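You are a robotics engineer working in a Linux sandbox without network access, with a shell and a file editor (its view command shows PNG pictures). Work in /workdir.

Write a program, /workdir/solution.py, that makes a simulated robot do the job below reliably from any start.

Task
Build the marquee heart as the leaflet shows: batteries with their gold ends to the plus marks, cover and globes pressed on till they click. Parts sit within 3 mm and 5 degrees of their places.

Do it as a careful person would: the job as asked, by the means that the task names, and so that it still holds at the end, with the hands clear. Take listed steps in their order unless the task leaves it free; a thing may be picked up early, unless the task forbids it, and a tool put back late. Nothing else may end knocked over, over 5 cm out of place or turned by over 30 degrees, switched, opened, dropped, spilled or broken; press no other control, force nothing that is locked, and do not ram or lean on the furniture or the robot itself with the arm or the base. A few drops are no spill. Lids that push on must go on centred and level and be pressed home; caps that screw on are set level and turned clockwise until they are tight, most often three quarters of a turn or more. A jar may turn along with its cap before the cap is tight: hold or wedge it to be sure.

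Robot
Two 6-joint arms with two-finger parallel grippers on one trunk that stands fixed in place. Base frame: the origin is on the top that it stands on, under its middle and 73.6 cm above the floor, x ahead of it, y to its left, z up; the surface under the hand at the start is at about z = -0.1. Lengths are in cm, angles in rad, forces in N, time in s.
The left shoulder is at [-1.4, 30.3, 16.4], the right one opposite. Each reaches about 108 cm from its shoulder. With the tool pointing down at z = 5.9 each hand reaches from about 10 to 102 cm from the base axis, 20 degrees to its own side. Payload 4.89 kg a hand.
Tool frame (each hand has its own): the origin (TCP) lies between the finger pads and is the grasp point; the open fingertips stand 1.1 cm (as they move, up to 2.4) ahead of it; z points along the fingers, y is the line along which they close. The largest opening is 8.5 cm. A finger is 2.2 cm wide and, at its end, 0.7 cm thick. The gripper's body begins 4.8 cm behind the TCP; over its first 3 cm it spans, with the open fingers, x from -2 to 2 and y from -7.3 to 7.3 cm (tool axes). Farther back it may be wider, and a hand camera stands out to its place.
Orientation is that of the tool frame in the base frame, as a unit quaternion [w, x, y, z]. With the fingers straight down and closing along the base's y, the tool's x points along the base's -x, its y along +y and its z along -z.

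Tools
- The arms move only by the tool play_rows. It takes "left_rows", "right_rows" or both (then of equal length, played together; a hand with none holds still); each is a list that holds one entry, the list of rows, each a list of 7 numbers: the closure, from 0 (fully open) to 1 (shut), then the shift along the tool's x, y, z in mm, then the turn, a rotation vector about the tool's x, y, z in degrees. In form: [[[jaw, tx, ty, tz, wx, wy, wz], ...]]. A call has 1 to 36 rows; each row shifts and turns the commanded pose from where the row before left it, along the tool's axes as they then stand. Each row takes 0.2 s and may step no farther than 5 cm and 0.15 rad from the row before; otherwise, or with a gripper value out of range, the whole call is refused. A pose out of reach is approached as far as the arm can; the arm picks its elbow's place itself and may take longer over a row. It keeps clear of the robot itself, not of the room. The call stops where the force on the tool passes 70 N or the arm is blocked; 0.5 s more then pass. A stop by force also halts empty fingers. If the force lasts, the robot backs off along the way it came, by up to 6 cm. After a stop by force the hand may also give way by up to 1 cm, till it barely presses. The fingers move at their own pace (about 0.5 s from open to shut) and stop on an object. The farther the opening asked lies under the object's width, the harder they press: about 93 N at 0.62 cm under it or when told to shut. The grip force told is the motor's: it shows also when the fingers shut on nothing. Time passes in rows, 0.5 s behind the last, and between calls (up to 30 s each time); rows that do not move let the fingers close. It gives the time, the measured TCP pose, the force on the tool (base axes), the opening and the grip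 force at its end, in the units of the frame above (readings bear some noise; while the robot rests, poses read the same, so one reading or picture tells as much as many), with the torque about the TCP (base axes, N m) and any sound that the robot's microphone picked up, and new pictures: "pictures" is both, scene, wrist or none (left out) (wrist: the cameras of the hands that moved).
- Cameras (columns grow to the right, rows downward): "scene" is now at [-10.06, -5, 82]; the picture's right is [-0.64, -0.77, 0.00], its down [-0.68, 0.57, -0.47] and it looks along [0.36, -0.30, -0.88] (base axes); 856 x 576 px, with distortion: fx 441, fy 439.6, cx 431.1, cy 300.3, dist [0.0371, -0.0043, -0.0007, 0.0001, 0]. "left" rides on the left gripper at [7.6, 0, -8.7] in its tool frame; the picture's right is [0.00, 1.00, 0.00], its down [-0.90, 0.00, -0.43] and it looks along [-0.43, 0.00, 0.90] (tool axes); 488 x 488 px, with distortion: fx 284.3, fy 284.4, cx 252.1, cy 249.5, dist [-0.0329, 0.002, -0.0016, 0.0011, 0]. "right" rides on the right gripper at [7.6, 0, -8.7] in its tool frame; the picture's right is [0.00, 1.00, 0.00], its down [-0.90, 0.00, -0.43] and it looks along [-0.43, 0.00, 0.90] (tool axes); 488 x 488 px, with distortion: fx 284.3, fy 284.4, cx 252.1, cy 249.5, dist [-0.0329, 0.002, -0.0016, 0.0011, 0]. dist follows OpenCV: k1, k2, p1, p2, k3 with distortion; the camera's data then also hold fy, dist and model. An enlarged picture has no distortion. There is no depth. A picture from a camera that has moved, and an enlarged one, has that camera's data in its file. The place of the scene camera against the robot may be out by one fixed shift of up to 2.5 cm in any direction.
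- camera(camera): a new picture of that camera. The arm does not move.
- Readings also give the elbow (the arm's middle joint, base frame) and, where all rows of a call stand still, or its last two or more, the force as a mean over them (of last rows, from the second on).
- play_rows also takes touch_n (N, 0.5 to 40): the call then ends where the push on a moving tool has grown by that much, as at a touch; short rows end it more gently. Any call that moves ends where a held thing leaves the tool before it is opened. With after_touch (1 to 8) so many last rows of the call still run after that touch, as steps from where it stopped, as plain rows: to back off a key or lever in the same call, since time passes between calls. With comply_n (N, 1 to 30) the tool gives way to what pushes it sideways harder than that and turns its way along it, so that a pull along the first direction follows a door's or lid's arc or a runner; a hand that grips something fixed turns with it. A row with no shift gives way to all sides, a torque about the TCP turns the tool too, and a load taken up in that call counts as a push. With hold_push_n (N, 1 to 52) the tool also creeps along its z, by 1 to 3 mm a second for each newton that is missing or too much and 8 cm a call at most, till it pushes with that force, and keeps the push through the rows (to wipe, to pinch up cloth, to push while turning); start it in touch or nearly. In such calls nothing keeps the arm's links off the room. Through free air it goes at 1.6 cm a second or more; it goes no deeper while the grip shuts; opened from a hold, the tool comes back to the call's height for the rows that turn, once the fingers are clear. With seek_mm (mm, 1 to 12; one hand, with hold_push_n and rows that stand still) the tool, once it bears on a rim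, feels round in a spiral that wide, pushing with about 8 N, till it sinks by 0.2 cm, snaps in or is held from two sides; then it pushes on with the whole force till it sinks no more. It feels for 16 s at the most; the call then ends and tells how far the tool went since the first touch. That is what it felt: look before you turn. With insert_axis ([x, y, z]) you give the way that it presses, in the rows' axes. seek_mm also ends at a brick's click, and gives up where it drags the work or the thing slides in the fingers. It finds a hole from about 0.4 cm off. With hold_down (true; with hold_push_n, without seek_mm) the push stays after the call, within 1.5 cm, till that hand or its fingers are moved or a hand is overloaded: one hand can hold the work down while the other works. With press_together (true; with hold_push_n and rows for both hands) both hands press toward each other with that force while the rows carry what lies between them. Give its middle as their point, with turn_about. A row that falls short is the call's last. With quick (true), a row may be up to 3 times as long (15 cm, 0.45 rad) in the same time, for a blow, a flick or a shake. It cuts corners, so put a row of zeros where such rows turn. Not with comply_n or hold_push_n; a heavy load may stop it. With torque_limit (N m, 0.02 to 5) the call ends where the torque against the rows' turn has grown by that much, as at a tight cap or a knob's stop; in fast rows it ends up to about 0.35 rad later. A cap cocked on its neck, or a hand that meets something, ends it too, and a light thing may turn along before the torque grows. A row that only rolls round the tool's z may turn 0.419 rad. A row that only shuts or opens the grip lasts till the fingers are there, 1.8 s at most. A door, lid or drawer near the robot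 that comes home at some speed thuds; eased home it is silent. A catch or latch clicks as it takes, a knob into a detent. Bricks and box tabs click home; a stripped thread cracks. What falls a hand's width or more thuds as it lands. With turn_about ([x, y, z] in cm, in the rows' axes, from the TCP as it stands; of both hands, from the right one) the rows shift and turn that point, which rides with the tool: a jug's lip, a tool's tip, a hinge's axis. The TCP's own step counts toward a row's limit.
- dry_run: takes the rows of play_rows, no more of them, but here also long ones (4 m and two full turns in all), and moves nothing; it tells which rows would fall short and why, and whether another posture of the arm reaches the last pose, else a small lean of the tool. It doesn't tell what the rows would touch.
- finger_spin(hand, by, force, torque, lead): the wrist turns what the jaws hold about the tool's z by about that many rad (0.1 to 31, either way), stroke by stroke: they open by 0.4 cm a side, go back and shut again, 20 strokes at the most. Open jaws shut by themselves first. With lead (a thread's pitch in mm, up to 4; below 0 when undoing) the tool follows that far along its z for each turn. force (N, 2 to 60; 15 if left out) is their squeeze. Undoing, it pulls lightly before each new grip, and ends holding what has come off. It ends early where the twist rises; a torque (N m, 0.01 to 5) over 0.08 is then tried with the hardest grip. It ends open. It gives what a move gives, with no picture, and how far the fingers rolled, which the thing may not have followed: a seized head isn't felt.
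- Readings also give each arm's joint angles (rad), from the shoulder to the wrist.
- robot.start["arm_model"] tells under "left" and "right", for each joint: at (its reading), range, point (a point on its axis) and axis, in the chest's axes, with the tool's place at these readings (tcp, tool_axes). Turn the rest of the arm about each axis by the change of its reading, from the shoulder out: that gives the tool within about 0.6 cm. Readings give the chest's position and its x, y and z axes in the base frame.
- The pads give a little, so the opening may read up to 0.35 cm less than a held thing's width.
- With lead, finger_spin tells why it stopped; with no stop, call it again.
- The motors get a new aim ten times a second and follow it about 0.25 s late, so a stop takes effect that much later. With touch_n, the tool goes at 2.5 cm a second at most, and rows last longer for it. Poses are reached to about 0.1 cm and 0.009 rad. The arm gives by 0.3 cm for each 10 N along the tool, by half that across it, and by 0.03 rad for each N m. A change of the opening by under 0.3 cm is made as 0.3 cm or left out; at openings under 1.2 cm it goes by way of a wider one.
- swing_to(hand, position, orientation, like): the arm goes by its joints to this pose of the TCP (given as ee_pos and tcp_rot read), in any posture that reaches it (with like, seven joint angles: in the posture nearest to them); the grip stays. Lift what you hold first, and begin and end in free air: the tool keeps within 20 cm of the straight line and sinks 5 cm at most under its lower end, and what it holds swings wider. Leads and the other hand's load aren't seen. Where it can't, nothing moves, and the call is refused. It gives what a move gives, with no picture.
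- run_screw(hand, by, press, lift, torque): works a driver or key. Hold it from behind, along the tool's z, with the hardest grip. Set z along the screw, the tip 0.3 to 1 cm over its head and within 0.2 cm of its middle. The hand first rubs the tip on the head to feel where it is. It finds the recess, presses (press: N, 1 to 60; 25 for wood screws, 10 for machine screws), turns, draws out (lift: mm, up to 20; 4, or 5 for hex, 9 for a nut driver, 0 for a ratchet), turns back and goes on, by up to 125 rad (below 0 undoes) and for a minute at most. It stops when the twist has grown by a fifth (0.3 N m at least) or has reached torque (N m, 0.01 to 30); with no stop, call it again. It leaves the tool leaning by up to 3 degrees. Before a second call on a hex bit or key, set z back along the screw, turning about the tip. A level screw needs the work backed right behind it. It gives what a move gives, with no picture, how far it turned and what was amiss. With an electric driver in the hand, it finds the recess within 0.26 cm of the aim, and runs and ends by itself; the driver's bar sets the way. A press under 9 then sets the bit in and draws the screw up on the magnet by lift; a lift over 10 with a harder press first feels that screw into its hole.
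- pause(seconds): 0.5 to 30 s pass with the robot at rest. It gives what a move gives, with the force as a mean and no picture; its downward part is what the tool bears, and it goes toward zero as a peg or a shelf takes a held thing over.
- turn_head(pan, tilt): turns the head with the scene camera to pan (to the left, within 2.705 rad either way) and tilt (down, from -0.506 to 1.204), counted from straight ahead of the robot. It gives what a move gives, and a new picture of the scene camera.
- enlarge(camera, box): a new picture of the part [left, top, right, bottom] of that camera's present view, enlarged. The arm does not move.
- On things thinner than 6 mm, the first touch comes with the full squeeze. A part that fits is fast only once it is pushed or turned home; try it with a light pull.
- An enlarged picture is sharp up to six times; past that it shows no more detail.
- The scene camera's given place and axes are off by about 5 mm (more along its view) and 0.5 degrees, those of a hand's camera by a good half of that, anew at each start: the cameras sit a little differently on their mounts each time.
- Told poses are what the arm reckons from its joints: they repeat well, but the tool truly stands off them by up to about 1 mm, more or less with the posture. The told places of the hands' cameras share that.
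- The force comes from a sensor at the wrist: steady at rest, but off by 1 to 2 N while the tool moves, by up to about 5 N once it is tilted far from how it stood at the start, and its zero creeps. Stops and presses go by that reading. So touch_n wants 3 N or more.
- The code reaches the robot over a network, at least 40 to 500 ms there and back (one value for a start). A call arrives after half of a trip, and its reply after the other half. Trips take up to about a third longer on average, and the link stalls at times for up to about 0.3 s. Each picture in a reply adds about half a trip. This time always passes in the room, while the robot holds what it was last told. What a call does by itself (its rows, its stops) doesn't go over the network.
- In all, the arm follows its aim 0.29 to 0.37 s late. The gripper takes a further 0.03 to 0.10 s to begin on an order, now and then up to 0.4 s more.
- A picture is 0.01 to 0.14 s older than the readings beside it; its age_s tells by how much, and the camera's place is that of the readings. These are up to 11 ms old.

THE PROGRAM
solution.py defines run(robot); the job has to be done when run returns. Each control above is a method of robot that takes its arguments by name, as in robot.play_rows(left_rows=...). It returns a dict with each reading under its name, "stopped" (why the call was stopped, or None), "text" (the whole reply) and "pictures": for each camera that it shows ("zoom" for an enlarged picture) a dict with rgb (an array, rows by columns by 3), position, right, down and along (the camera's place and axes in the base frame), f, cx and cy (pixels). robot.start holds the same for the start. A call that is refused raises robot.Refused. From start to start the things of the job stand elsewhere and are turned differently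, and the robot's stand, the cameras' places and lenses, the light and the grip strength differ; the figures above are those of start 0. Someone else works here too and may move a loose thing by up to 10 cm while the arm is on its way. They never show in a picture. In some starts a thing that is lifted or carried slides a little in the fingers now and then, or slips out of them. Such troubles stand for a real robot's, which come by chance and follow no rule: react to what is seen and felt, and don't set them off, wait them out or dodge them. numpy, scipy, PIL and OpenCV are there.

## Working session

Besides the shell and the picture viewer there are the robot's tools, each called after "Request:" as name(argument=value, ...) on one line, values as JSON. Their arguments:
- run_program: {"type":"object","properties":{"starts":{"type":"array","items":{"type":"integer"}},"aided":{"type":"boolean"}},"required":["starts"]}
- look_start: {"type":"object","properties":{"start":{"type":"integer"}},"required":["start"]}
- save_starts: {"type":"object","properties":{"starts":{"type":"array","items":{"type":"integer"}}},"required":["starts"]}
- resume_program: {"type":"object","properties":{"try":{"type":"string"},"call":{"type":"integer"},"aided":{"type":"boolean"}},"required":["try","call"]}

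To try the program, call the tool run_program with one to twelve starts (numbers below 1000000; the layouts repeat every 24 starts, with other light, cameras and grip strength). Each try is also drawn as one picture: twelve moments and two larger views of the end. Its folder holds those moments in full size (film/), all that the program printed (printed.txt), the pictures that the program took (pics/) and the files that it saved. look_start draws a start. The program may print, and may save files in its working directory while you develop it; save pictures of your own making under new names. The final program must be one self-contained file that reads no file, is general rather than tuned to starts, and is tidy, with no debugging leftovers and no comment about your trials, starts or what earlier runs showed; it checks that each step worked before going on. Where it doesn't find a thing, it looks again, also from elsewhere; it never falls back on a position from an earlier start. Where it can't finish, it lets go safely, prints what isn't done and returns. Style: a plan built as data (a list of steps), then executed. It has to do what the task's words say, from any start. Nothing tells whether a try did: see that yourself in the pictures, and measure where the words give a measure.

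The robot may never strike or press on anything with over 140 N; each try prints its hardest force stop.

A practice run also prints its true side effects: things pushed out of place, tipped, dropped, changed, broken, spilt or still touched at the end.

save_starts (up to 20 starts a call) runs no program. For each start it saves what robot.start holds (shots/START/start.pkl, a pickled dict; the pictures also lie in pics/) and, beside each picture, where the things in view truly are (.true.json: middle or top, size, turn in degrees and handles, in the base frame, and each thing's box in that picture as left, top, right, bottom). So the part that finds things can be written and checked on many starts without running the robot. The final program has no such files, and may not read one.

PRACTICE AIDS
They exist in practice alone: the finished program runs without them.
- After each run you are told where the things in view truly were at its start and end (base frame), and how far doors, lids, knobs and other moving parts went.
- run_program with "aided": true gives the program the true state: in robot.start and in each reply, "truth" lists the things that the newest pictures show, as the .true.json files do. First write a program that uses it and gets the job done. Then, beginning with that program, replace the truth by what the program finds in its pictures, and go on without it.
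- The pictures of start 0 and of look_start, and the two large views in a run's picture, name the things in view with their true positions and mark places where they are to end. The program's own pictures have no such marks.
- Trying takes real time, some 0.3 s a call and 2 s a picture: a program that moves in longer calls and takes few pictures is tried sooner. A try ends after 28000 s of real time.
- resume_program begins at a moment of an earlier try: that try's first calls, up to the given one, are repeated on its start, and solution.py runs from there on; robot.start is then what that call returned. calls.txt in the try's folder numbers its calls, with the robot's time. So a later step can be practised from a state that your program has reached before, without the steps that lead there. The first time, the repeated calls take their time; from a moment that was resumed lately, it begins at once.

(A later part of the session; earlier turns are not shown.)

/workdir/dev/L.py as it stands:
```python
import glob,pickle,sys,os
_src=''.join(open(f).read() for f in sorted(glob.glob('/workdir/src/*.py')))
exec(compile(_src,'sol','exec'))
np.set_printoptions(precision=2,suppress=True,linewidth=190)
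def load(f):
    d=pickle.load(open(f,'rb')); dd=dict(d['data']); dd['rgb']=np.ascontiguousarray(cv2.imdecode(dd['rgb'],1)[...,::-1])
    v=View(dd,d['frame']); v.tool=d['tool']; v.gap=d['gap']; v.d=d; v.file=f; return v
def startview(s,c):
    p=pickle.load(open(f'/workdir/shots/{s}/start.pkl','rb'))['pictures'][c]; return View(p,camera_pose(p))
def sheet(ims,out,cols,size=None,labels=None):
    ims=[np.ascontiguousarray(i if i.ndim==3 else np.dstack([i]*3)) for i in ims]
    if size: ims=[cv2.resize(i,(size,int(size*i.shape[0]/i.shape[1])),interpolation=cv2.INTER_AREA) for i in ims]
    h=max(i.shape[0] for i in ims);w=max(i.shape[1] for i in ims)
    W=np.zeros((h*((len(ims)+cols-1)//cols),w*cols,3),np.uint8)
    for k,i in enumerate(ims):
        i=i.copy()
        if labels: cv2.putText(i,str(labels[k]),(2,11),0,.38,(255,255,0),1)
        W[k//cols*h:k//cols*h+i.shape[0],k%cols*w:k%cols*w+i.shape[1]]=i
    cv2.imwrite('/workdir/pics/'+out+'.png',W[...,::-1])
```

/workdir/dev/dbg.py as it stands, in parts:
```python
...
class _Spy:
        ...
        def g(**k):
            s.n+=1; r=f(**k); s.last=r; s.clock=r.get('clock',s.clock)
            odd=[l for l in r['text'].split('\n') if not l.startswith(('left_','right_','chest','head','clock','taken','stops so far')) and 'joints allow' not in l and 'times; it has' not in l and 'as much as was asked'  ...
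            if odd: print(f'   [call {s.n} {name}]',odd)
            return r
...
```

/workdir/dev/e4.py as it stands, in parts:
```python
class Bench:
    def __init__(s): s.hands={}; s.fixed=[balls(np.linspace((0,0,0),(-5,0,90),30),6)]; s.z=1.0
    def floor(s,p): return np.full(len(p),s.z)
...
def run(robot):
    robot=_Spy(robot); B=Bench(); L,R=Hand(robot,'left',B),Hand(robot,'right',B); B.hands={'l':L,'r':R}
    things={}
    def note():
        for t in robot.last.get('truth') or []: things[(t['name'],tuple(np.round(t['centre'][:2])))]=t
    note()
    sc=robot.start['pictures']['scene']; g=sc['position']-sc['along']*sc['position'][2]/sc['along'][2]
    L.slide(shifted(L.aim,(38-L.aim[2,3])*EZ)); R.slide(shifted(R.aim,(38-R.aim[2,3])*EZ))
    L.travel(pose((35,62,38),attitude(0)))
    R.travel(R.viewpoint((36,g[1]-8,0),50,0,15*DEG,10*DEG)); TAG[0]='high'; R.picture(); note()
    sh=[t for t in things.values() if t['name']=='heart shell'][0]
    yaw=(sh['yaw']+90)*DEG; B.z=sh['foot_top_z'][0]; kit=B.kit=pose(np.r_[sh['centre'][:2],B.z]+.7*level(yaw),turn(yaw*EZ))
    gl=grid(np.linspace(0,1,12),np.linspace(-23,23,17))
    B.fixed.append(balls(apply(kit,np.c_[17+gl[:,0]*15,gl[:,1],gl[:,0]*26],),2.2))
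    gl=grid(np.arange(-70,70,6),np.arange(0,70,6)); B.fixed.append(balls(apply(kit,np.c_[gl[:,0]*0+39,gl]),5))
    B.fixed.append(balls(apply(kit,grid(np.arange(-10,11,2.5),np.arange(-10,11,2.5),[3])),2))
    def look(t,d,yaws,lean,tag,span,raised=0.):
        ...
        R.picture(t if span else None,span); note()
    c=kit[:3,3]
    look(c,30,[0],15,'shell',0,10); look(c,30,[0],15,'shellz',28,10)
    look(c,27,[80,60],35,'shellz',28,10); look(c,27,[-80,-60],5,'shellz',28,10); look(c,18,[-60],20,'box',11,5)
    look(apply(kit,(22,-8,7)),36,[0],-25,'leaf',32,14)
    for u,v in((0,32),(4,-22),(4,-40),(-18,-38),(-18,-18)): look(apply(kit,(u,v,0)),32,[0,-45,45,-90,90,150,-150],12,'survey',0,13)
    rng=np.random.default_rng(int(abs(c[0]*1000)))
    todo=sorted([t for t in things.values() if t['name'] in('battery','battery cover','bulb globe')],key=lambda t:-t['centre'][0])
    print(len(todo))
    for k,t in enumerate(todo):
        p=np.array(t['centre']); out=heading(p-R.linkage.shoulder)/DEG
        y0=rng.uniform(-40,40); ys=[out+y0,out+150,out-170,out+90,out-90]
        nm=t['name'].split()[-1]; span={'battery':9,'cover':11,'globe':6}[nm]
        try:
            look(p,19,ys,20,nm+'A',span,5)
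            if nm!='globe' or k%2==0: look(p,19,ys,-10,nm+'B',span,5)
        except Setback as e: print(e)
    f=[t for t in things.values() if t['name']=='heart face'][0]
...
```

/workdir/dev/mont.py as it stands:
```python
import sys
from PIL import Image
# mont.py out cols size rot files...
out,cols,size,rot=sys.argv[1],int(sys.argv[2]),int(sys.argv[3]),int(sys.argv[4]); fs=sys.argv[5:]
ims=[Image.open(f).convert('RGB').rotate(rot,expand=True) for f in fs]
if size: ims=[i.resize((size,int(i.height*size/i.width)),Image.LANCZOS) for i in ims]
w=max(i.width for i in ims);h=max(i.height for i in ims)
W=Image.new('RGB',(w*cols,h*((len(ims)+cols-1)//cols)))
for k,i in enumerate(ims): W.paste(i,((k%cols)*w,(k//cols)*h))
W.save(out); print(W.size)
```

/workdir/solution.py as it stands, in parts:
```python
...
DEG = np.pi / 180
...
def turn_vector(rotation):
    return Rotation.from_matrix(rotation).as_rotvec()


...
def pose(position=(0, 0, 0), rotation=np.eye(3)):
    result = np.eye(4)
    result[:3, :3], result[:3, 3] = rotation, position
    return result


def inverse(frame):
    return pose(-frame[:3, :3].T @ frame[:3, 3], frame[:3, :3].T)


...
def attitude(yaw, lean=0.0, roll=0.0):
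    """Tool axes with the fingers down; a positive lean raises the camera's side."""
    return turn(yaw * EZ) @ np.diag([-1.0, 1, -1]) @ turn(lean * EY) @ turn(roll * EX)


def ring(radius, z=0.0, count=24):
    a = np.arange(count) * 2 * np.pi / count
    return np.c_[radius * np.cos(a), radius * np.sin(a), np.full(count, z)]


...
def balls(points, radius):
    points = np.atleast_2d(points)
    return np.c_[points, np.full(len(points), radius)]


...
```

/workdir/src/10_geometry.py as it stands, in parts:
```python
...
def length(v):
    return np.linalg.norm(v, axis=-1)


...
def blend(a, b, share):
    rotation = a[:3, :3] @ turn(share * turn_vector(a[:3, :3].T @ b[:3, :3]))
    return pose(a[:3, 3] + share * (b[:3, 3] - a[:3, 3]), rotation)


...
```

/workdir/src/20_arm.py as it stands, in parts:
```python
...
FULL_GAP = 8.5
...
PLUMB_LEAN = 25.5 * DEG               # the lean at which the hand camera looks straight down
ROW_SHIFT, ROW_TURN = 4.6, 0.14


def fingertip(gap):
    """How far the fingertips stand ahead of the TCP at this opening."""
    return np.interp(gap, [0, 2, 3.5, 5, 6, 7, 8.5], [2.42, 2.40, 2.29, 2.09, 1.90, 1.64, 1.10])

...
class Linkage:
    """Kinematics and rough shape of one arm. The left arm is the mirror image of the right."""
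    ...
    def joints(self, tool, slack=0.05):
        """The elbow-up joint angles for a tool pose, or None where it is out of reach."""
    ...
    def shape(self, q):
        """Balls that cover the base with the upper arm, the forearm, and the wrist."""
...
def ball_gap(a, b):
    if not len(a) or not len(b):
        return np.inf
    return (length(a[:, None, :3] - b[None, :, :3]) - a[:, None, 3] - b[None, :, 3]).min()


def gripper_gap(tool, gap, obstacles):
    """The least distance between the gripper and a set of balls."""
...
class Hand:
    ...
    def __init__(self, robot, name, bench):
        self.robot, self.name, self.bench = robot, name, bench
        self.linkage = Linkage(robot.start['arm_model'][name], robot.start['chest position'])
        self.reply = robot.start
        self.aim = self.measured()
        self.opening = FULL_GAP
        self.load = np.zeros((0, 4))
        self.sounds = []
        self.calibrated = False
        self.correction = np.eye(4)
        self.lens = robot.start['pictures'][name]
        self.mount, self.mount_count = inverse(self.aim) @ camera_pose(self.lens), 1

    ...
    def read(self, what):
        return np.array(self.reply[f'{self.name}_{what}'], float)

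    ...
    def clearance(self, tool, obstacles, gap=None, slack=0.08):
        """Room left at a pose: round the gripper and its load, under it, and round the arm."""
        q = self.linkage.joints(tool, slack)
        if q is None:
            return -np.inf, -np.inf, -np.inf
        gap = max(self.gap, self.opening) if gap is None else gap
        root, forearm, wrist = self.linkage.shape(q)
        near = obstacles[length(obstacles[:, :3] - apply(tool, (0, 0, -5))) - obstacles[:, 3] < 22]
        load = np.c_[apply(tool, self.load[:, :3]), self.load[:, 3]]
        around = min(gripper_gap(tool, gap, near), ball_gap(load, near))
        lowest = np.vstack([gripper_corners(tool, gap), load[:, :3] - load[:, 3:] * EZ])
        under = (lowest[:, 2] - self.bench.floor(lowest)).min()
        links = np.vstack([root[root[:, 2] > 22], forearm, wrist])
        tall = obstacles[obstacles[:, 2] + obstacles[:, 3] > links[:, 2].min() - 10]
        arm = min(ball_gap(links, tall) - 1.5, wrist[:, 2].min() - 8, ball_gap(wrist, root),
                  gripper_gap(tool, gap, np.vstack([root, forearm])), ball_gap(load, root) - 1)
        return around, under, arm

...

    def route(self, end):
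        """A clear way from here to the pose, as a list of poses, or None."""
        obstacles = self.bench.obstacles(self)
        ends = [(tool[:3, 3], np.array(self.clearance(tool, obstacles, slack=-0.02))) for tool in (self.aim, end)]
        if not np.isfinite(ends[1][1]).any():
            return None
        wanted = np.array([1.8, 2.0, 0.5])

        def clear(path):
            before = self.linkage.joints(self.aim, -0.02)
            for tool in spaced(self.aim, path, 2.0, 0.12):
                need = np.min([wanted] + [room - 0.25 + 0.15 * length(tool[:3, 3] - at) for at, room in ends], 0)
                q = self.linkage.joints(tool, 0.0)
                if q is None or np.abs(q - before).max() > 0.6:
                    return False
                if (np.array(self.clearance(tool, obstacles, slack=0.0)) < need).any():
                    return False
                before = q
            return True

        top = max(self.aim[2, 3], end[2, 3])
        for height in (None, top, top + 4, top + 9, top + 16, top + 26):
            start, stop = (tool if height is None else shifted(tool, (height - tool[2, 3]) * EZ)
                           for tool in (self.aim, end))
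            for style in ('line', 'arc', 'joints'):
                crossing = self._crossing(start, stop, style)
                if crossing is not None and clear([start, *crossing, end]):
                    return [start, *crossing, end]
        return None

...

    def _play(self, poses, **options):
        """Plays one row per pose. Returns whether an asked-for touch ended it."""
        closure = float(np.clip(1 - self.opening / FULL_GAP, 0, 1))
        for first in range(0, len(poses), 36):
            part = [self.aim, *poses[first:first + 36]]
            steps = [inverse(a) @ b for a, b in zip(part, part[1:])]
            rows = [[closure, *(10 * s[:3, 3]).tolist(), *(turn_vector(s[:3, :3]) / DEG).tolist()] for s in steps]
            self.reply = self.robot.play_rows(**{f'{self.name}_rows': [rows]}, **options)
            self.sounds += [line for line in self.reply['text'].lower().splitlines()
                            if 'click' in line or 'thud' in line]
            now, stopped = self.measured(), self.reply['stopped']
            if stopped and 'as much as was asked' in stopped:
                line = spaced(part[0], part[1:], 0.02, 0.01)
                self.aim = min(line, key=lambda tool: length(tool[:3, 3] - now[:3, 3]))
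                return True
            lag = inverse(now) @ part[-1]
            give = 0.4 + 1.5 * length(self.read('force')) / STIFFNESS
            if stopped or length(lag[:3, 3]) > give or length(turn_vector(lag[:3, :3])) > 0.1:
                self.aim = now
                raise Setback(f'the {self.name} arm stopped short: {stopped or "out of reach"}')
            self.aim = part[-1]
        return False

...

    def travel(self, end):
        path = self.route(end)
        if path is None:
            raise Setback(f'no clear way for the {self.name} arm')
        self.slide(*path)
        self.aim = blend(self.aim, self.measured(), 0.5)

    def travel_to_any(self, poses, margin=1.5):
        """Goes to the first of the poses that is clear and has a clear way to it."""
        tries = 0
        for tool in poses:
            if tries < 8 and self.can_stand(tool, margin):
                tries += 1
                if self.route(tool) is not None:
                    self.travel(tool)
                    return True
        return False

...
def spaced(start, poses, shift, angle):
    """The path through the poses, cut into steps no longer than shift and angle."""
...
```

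```bash
cd /workdir; D=$(ls -d runs/* | tail -1); python3 dev/mont.py pics/a.png 2 700 180 $(ls $D/pics/*right.png | tail -2); cat > dev/m5.py <<'E'
from L import *
import re,collections
st=pickle.load(open('shots/18/start.pkl','rb')); K=Linkage(st['arm_model']['right'],st['chest position'])
out=pickle.load(open(glob.glob('runs/008*/dry.pkl')[0],'rb'))
print(collections.Counter(re.sub(r'[\d.]+','#',t)[:170] for a,b,t in out))
def cl(t):
    root,fore,wr=K.shape(K.joints(t,0)); return np.array([ball_gap(wr,root),gripper_gap(t,8.5,root),gripper_gap(t,8.5,fore)])
ok=[]
for a,b,t in out[:180]:
    m=re.search(r'short by ([\d.]+) cm',t)
    if m:
        d=float(m.group(1)); T=blend(a,b,1-d/length(b[:3,3]-a[:3,3])); print(cl(T),T[:3,3],K.joints(T,0),d,t[42:80])
    else: ok.append(cl(b))
ok=np.array(ok); print(np.sort(ok,0)[:6])
E
python3 dev/m5.py
```

```text
(1400, 700)
Counter({'every row is in reach': 135, "right hand would fall short: row # (row #: the arm would meet the robot's body; short by # cm and # rad; no clear posture reaches the last pose from here; it does with th": 74, "right hand would fall short: row # (row #: the arm would meet the robot's body; short by # cm and # rad; no clear posture reaches the last pose from here)": 28, "right hand would fall short: row # (row #: the arm would meet the robot's body; short by # cm and # rad; another posture of the arm reaches the last pose)": 3})
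[ 7.84  0.94 10.12] [ 23.31 -46.35   3.91] [-1.12 -0.28  2.63  1.78  1.56 -0.02] 1.5  the arm would meet the robot's body; 
[9.1  1.87 9.11] [ 25.87 -35.09  13.62] [-0.36 -0.87  2.59  1.72  1.57 -1.26] 4.4  the arm would meet the robot's body; 
[8.45 0.74 4.13] [ 20.78 -43.25  14.  ] [-0.26 -0.82  2.62  1.68  2.03 -1.26] 2.8  the arm would meet the robot's body; 
[ 7.93  1.86 10.72] [ 21.46 -33.7   10.99] [-0.57 -0.52  2.53  1.4   1.49  0.05] 4.6  the arm would meet the robot's body; 
[12.01  1.66  9.88] [ 22.53 -41.63  15.68] [-0.88 -0.46  2.39  1.24  1.59 -0.17] 7.6  the arm would meet the robot's body; 
[12.84  4.11  9.3 ] [ 23.13 -50.93  19.79] [-1.04 -0.96  2.48  1.61  1.7  -2.1 ] 2.2  the arm would meet the robot's body; 
[13.9   2.02  9.01] [ 18.62 -34.01  20.36] [-0.25 -0.65  2.32  1.16  1.67 -0.19] 3.9  the arm would meet the robot's body; 
[2.45 5.31 7.77] [ 26.96 -40.4    3.59] [-0.47 -0.49  2.77  2.21  1.68 -0.96] 0.9  the arm would meet the robot's body; 
[12.98  1.71 11.92] [ 28.31 -41.48  20.57] [-0.95 -0.92  2.41  1.38  1.36 -1.95] 3.1  the arm would meet the robot's body; 
[7.91 1.74 9.73] [ 21.17 -38.64  11.38] [-0.72 -0.6   2.54  1.42  1.61 -0.16] 7.8  the arm would meet the robot's body; 
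[11.22 -0.25  4.94] [ 15.71 -46.63  15.63] [-0.8  -0.4   2.42  1.24  1.98 -0.4 ] 2.6  the arm would meet the robot's body; 
[6.35 1.63 6.53] [ 23.24 -43.74   9.57] [-0.61 -0.77  2.67  1.81  1.78 -1.1 ] 4.6  the arm would meet the robot's body; 
[ 6.98  1.28 10.06] [ 27.29 -48.68  12.09] [-1.09 -0.93  2.66  1.77  1.47 -1.13] 4.5  the arm would meet the robot's body; 
[12.09  2.17  9.12] [ 21.81 -47.13  19.89] [-1.14 -0.95  2.42  1.34  1.62 -0.38] 1.4  the arm would meet the robot's body; 
[11.94  2.75 10.3 ] [ 23.34 -39.01  19.55] [-0.76 -0.9   2.41  1.3   1.54  0.07] 2.8  the arm would meet the robot's body; 
[12.63  1.89  6.39] [ 20.41 -39.89  18.11] [-0.42 -0.72  2.41  1.35  1.81 -0.57] 1.8  the arm would meet the robot's body; 
[8.45 0.77 9.57] [ 23.33 -42.64  10.18] [-0.8  -0.66  2.59  1.61  1.63 -0.22] 3.4  the arm would meet the robot's body; 
[ 9.51  2.42 11.03] [ 22.99 -34.09  11.77] [-0.6  -0.46  2.49  1.38  1.46  0.1 ] 2.3  the arm would meet the robot's body; 
[9.49 1.81 8.7 ] [ 22.43 -40.76  15.26] [-0.7  -0.86  2.51  1.45  1.65 -0.41] 4.8  the arm would meet the robot's body; 
[8.38 1.79 7.55] [ 23.99 -40.91  11.46] [-0.55 -0.8   2.62  1.7   1.69 -0.83] 1.3  the arm would meet the robot's body; 
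[10.93  1.66  7.43] [ 23.62 -44.95  15.92] [-0.77 -0.86  2.52  1.57  1.71 -0.97] 6.4  the arm would meet the robot's body; 
[6.77 1.65 9.16] [ 27.02 -40.08  11.12] [-0.63 -0.88  2.66  1.8   1.55 -1.08] 3.3  the arm would meet the robot's body; 
[11.01  2.36  9.25] [ 22.29 -43.    15.42] [-0.85 -0.68  2.46  1.38  1.65 -0.29] 7.3  the arm would meet the robot's body; 
[12.09  1.84 13.12] [ 28.92 -46.89  18.34] [-1.24 -0.78  2.43  1.36  1.29 -2.63] 8.1  the arm would meet the robot's body; 
[4.1  0.52 4.27] [ 19.17 -38.03   7.91] [ 0.04 -0.72  2.74  1.85  2.   -1.19] 1.3  the arm would meet the robot's body; 
[12.37  0.63 14.14] [ 30.48 -42.65  23.03] [-1.32 -0.78  2.34  1.03  1.14 -2.65] 3.2  the arm would meet the robot's body; 
[ 3.7   1.96 11.54] [ 24.78 -35.14   5.55] [-0.54 -0.73  2.75  1.85  1.48 -2.68] 0.8  the arm would meet the robot's body; 
[10.67  1.72  5.74] [ 20.11 -39.58  19.74] [ 0.04 -1.02  2.55  1.59  2.07 -1.77] 8.1  the arm would meet the robot's body; 
[8.92 1.54 3.54] [ 20.77 -40.    14.76] [ 0.11 -0.75  2.6   1.67  2.14 -1.33] 5.6  the arm would meet the robot's body; 
[ 6.2   1.63 11.58] [ 25.87 -41.07   7.3 ] [-0.94 -0.65  2.67  1.68  1.44 -2.8 ] 2.1  the arm would meet the robot's body; 
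[11.99  1.75  4.41] [ 17.92 -36.4   21.22] [ 0.38 -0.94  2.48  1.46  2.12 -1.44] 2.1  the arm would meet the robot's body; 
[13.34  2.15 12.96] [ 29.23 -36.58  21.38] [-0.81 -0.9   2.4   1.34  1.27 -2.14] 2.9  the arm would meet the robot's body; 
[10.41  1.96  9.14] [ 25.24 -44.64  15.64] [-0.73 -0.91  2.56  1.67  1.67 -1.84] 3.1  the arm would meet the robot's body; 
[ 8.92  1.98 13.13] [ 30.13 -45.03  11.42] [-1.07 -0.72  2.6   1.68  1.31 -2.4 ] 5.7  the arm would meet the robot's body; 
[13.76  2.16  3.46] [ 16.83 -35.67  20.69] [ 0.36 -0.68  2.38  1.27  2.05 -0.84] 2.9  the arm would meet the robot's body; 
[ 8.04  1.66 12.43] [ 27.62 -42.32   8.9 ] [-1.15 -0.39  2.57  1.49  1.31 -2.89] 3.9  the arm would meet the robot's body; 
[13.15  2.53 12.08] [ 27.8  -41.25  17.56] [-0.94 -0.61  2.39  1.31  1.38 -2.8 ] 2.6  the arm would meet the robot's body; 
[3.22 2.98 0.92] [ 21.29 -46.52   4.57] [-0.11 -0.16  2.75  2.17  2.3  -1.08] 4.2  the arm would meet the robot's body; 
[ 6.96  1.36 10.11] [ 24.31 -33.54  11.4 ] [-0.26 -0.9   2.66  1.77  1.59 -2.06] 0.7  the arm would meet the robot's body; 
[2.89 5.31 9.6 ] [ 28.9  -43.06  12.16] [-0.56 -0.99  2.76  2.1   1.66 -2.86] 1.6  the arm would meet the robot's body; 
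[12.46  1.85  2.51] [ 18.93 -39.13  19.53] [ 0.18 -0.73  2.45  1.39  2.13 -1.05] 2.7  the arm would meet the robot's body; 
[15.75  4.34 11.69] [ 25.6  -39.4   23.63] [-0.75 -0.91  2.32  1.31  1.49 -2.53] 0.8  the arm would meet the robot's body; 
[2.26 2.91 0.31] [ 22.26 -43.78   5.  ] [ 0.15 -0.14  2.78  2.24  2.38 -1.07] 1.4  the arm would meet the robot's body; 
[13.46  1.57  3.69] [ 16.6  -45.77  24.26] [-0.34 -0.96  2.41  1.31  2.16 -1.37] 2.2  the arm would meet the robot's body; 
[4.48 0.64 6.5 ] [ 19.55 -34.78   9.05] [ 0.12 -0.83  2.73  1.84  1.9  -1.47] 8.6  the arm would meet the robot's body; 
[10.22  1.3   3.43] [ 17.78 -34.05  15.94] [ 0.49 -0.78  2.56  1.58  2.09 -1.22] 4.9  the arm would meet the robot's body; 
[11.81  1.24  0.55] [ 16.04 -33.98  19.96] [ 0.91 -0.62  2.46  1.31  2.31 -0.85] 0.5  the arm would meet the robot's body; 
[ 9.11  1.5  12.59] [ 27.55 -48.53  13.15] [-1.22 -0.8   2.57  1.59  1.38 -2.51] 7.9  the arm would meet the robot's body; 
[2.7  4.79 9.98] [ 27.21 -48.66   6.47] [-0.85 -0.66  2.77  2.16  1.65  0.96] 0.8  the arm would meet the robot's body; 
[ 6.64  1.37 12.93] [ 31.66 -41.57   9.69] [-0.97 -0.72  2.67  1.77  1.24  1.18] 6.3  the arm would meet the robot's body; 
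[13.73  2.22  9.48] [ 21.16 -41.24  20.33] [-0.6  -0.79  2.37  1.3   1.74  2.54] 4.7  the arm would meet the robot's body; 
[11.    0.51 13.98] [ 30.46 -47.97  19.7 ] [-1.41 -0.86  2.44  1.27  1.15  0.96] 8.6  the arm would meet the robot's body; 
[ 4.93 -0.13  7.06] [ 19.45 -38.81   9.72] [-0.01 -0.81  2.72  1.78  2.    1.9 ] 3.3  the arm would meet the robot's body; 
[16.08  5.1  11.31] [ 23.79 -49.39  23.9 ] [-1.15 -0.94  2.34  1.39  1.58  2.3 ] 2.9  the arm would meet the robot's body; 
[8.34 2.98 6.74] [ 18.36 -48.13   3.54] [-0.6  -0.07  2.61  1.87  2.07  2.6 ] 0.9  the arm would meet the robot's body; 
[9.51 2.61 7.25] [ 16.51 -39.18   7.47] [-0.23 -0.18  2.55  1.53  1.92  2.83] 1.9  the arm would meet the robot's body; 
[ 2.55  4.24 10.53] [ 27.54 -35.6    5.13] [-0.33 -0.6   2.77  2.17  1.59  1.86] 1.4  the arm would meet the robot's body; 
[8.89 1.73 8.66] [ 20.13 -42.74  10.21] [-0.66 -0.55  2.56  1.55  1.79  2.67] 3.6  the arm would meet the robot's body; 
[10.11  1.03  8.1 ] [ 17.98 -36.06  13.14] [ 0.09 -0.6   2.52  1.5   1.93  2.51] 4.7  the arm would meet the robot's body; 
[7.41 0.62 8.32] [ 20.28 -46.01  10.57] [-0.63 -0.74  2.65  1.72  1.92  2.08] 3.8  the arm would meet the robot's body; 
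[ 9.73  1.46 12.81] [ 31.39 -44.36  12.94] [-1.07 -0.73  2.57  1.63  1.25  1.21] 18.0  the arm would meet the robot's body; 
[14.19  1.87  8.16] [ 16.36 -38.65  23.64] [-0.11 -0.89  2.34  1.19  1.95  2.21] 3.5  the arm would meet the robot's body; 
[12.63  3.07  9.32] [ 24.45 -48.21  18.77] [-0.95 -0.93  2.48  1.58  1.65  1.32] 4.1  the arm would meet the robot's body; 
[3.47 2.18 9.37] [ 21.13 -37.69   3.4 ] [-0.53 -0.56  2.76  1.87  1.66  2.89] 0.6  the arm would meet the robot's body; 
[4.24 2.9  5.45] [ 19.02 -33.88   4.25] [ 0.63 -0.19  2.72  2.1   2.22  2.24] 0.6  the arm would meet the robot's body; 
[10.76  1.45  9.41] [ 21.29 -46.04  14.91] [-0.74 -0.76  2.52  1.54  1.82  2.27] 2.6  the arm would meet the robot's body; 
[7.82 1.72 7.7 ] [ 21.76 -49.99  13.71] [-0.88 -0.92  2.63  1.77  1.83  1.42] 3.7  the arm would meet the robot's body; 
[10.51  1.17 13.16] [ 31.19 -42.05  14.17] [-1.   -0.69  2.52  1.54  1.24  1.01] 8.2  the arm would meet the robot's body; 
[6.92 1.39 6.34] [ 18.49 -39.36   8.97] [ 0.17 -0.49  2.66  1.74  2.13  2.34] 4.8  the arm would meet the robot's body; 
[13.45  0.73  7.43] [ 15.68 -44.16  21.73] [-0.78 -0.5   2.3   1.    1.91  2.77] 3.2  the arm would meet the robot's body; 
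[11.17  5.44 10.87] [ 27.63 -44.06  16.59] [-0.79 -0.9   2.53  1.67  1.55  2.59] 0.6  the arm would meet the robot's body; 
[4.7  1.31 5.52] [ 21.04 -39.56  11.31] [ 0.18 -0.74  2.72  1.88  2.17  1.89] 6.0  the arm would meet the robot's body; 
[ 9.2   0.74 13.82] [ 33.16 -41.29  15.08] [-1.05 -0.81  2.57  1.54  1.12  1.2 ] 6.1  the arm would meet the robot's body; 
[9.43 0.3  7.54] [ 15.22 -33.29  13.1 ] [ 0.49 -0.62  2.55  1.51  2.    2.42] 2.7  the arm would meet the robot's body; 
[ 7.17  1.57 12.93] [ 32.08 -44.35  11.27] [-1.07 -0.79  2.65  1.75  1.22  1.32] 8.2  the arm would meet the robot's body; 
[10.47  1.79 11.11] [ 28.32 -45.76  14.59] [-0.97 -0.84  2.55  1.66  1.45  1.23] 8.2  the arm would meet the robot's body; 
[13.58  2.11  6.54] [ 18.59 -40.31  21.15] [ 0.06 -0.72  2.4   1.31  2.11  2.26] 3.0  the arm would meet the robot's body; 
[11.83  1.92 10.11] [ 21.43 -48.61  17.64] [-1.01 -0.86  2.47  1.48  1.73  2.15] 7.9  the arm would meet the robot's body; 
[ 8.76  1.69 11.77] [ 29.88 -43.63  11.96] [-0.93 -0.77  2.6   1.73  1.37  1.23] 11.3  the arm would meet the robot's body; 
[14.    2.08  8.96] [ 21.11 -42.73  17.61] [-0.78 -0.41  2.33  1.18  1.71  2.88] 4.3  the arm would meet the robot's body; 
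[ 4.53  3.22 10.36] [ 27.55 -41.54  10.27] [-0.69 -0.95  2.72  1.88  1.54  2.86] 1.8  the arm would meet the robot's body; 
[4.55 2.93 6.34] [ 19.01 -49.4    4.35] [-0.56 -0.26  2.72  2.05  2.13  2.25] 0.9  the arm would meet the robot's body; 
[4.22 1.58 9.04] [ 18.45 -35.06   5.97] [ 0.04 -0.64  2.73  1.85  1.86  2.31] 4.2  the arm would meet the robot's body; 
[[ 2.41  1.09 -0.44]
 [ 2.79  1.21  0.1 ]
 [ 4.31  1.34  1.06]
 [ 4.42  1.51  1.79]
 [ 5.09  1.65  2.15]
 [ 5.22  1.66  2.18]]
```

View /workdir/pics/a.png

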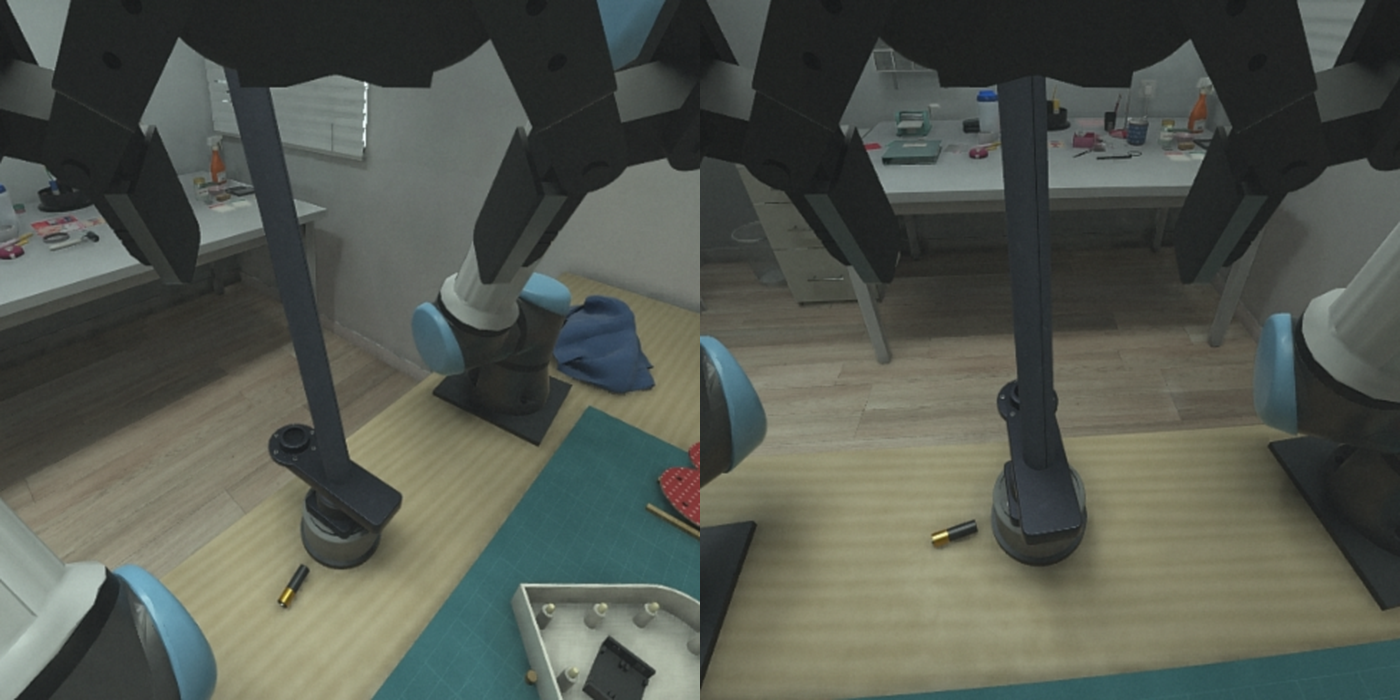

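```bash
cd /workdir; python3 - <<'E'
import re
s=open('src/20_arm.py').read()
s=s.replace("""        arm = min(ball_gap(links, tall) - 1.5, wrist[:, 2].min() - 8, ball_gap(wrist, root),
                  gripper_gap(tool, gap, np.vstack([root, forearm])), ball_gap(load, root) - 1)
""","""        arm = min(ball_gap(links, tall) - 1.5, wrist[:, 2].min() - 8, ball_gap(wrist, root) - 2.5,
                  gripper_gap(tool, gap, root) - 1.8, gripper_gap(tool, gap, forearm),
                  gripper_gap(tool, gap, HEAD_STAND) - 1.0, ball_gap(load, root))
""")
s=s.replace("""ROW_SHIFT, ROW_TURN = 4.6, 0.14
""","""ROW_SHIFT, ROW_TURN = 4.6, 0.14
HEAD_STAND = np.vstack([balls(np.vstack([ring(3.2, z, 12) for z in (0, 2, 4, 5.5)]), 2.0),
                        balls(np.linspace((-8, 0, 9), (5, 0, 9), 8), 3.2),
                        balls(np.linspace((0, 0, 10), (-4, 0, 72), 26), 3.0),
                        balls([(-8, 0, 80)], 11.0)])
""")
s=s.replace("""            before = self.linkage.joints(self.aim, -0.02)
            for tool""","""            before, tight = self.linkage.joints(self.aim, -0.02), False
            for tool""")
s=s.replace("""                if (np.array(self.clearance(tool, obstacles, slack=0.0)) < need).any():
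                    return False
                before = q
            return True
""","""                room = np.array(self.clearance(tool, obstacles, slack=0.0))
                if (room < need).any():
                    return False
                before, tight = q, tight or room[2] < 4.5
            return not tight or self.allowed(path)
""")
s=s.replace("""    def route(self, end):""","""    def allowed(self, path):
        \"\"\"Asks the robot whether it would follow the path to its end.\"\"\"
        path = spaced(self.aim, path, 50.0, 1.0)
        path = path[::-(len(path) // 36 + 1)][::-1]
        return not path or 'in reach' in self.robot.dry_run(**self._rows([self.aim, *path]))['text']

    def route(self, end):""")
s=s.replace("""    def _play(self, poses, **options):
        \"\"\"Plays one row per pose. Returns whether an asked-for touch ended it.\"\"\"
        closure = float(np.clip(1 - self.opening / FULL_GAP, 0, 1))
""","""    def _rows(self, poses):
        closure = 1 - self.opening / FULL_GAP
        steps = [inverse(a) @ b for a, b in zip(poses, poses[1:])]
        rows = [[closure, *(10 * s[:3, 3]).tolist(), *(turn_vector(s[:3, :3]) / DEG).tolist()] for s in steps]
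        return {f'{self.name}_rows': [rows]}

    def _play(self, poses, **options):
        \"\"\"Plays one row per pose. Returns whether an asked-for touch ended it.\"\"\"
""")
s=s.replace("""            steps = [inverse(a) @ b for a, b in zip(part, part[1:])]
            rows = [[closure, *(10 * s[:3, 3]).tolist(), *(turn_vector(s[:3, :3]) / DEG).tolist()] for s in steps]
            self.reply = self.robot.play_rows(**{f'{self.name}_rows': [rows]}, **options)
""","""            self.reply = self.robot.play_rows(**self._rows(part), **options)
""")
s=s.replace("""    def travel(self, end):
        path = self.route(end)
""","""    def travel(self, end, path=None):
        path = path or self.route(end)
""")
s=s.replace("""                if self.route(tool) is not None:
                    self.travel(tool)
""","""                path = self.route(tool)
                if path is not None:
                    self.travel(tool, path)
""")
open('src/20_arm.py','w').write(s)
s=open('dev/e4.py').read()
s=s.replace("[balls(np.linspace((0,0,0),(-5,0,90),30),6)]","[HEAD_STAND]").replace("pose((35,62,38),attitude(0))","pose((40,25,38) if g[1]<-15 else (25,70,38),attitude(0))")
s=s.replace("    print(len(todo))\n","    print(len(todo)); _pk.dump(things,open('things.pkl','wb'))\n")
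open('dev/e4.py','w').write(s)
E
cat src/10* src/15* src/20* dev/dbg.py dev/e4.py > solution.py
```

```text
(no output)
```

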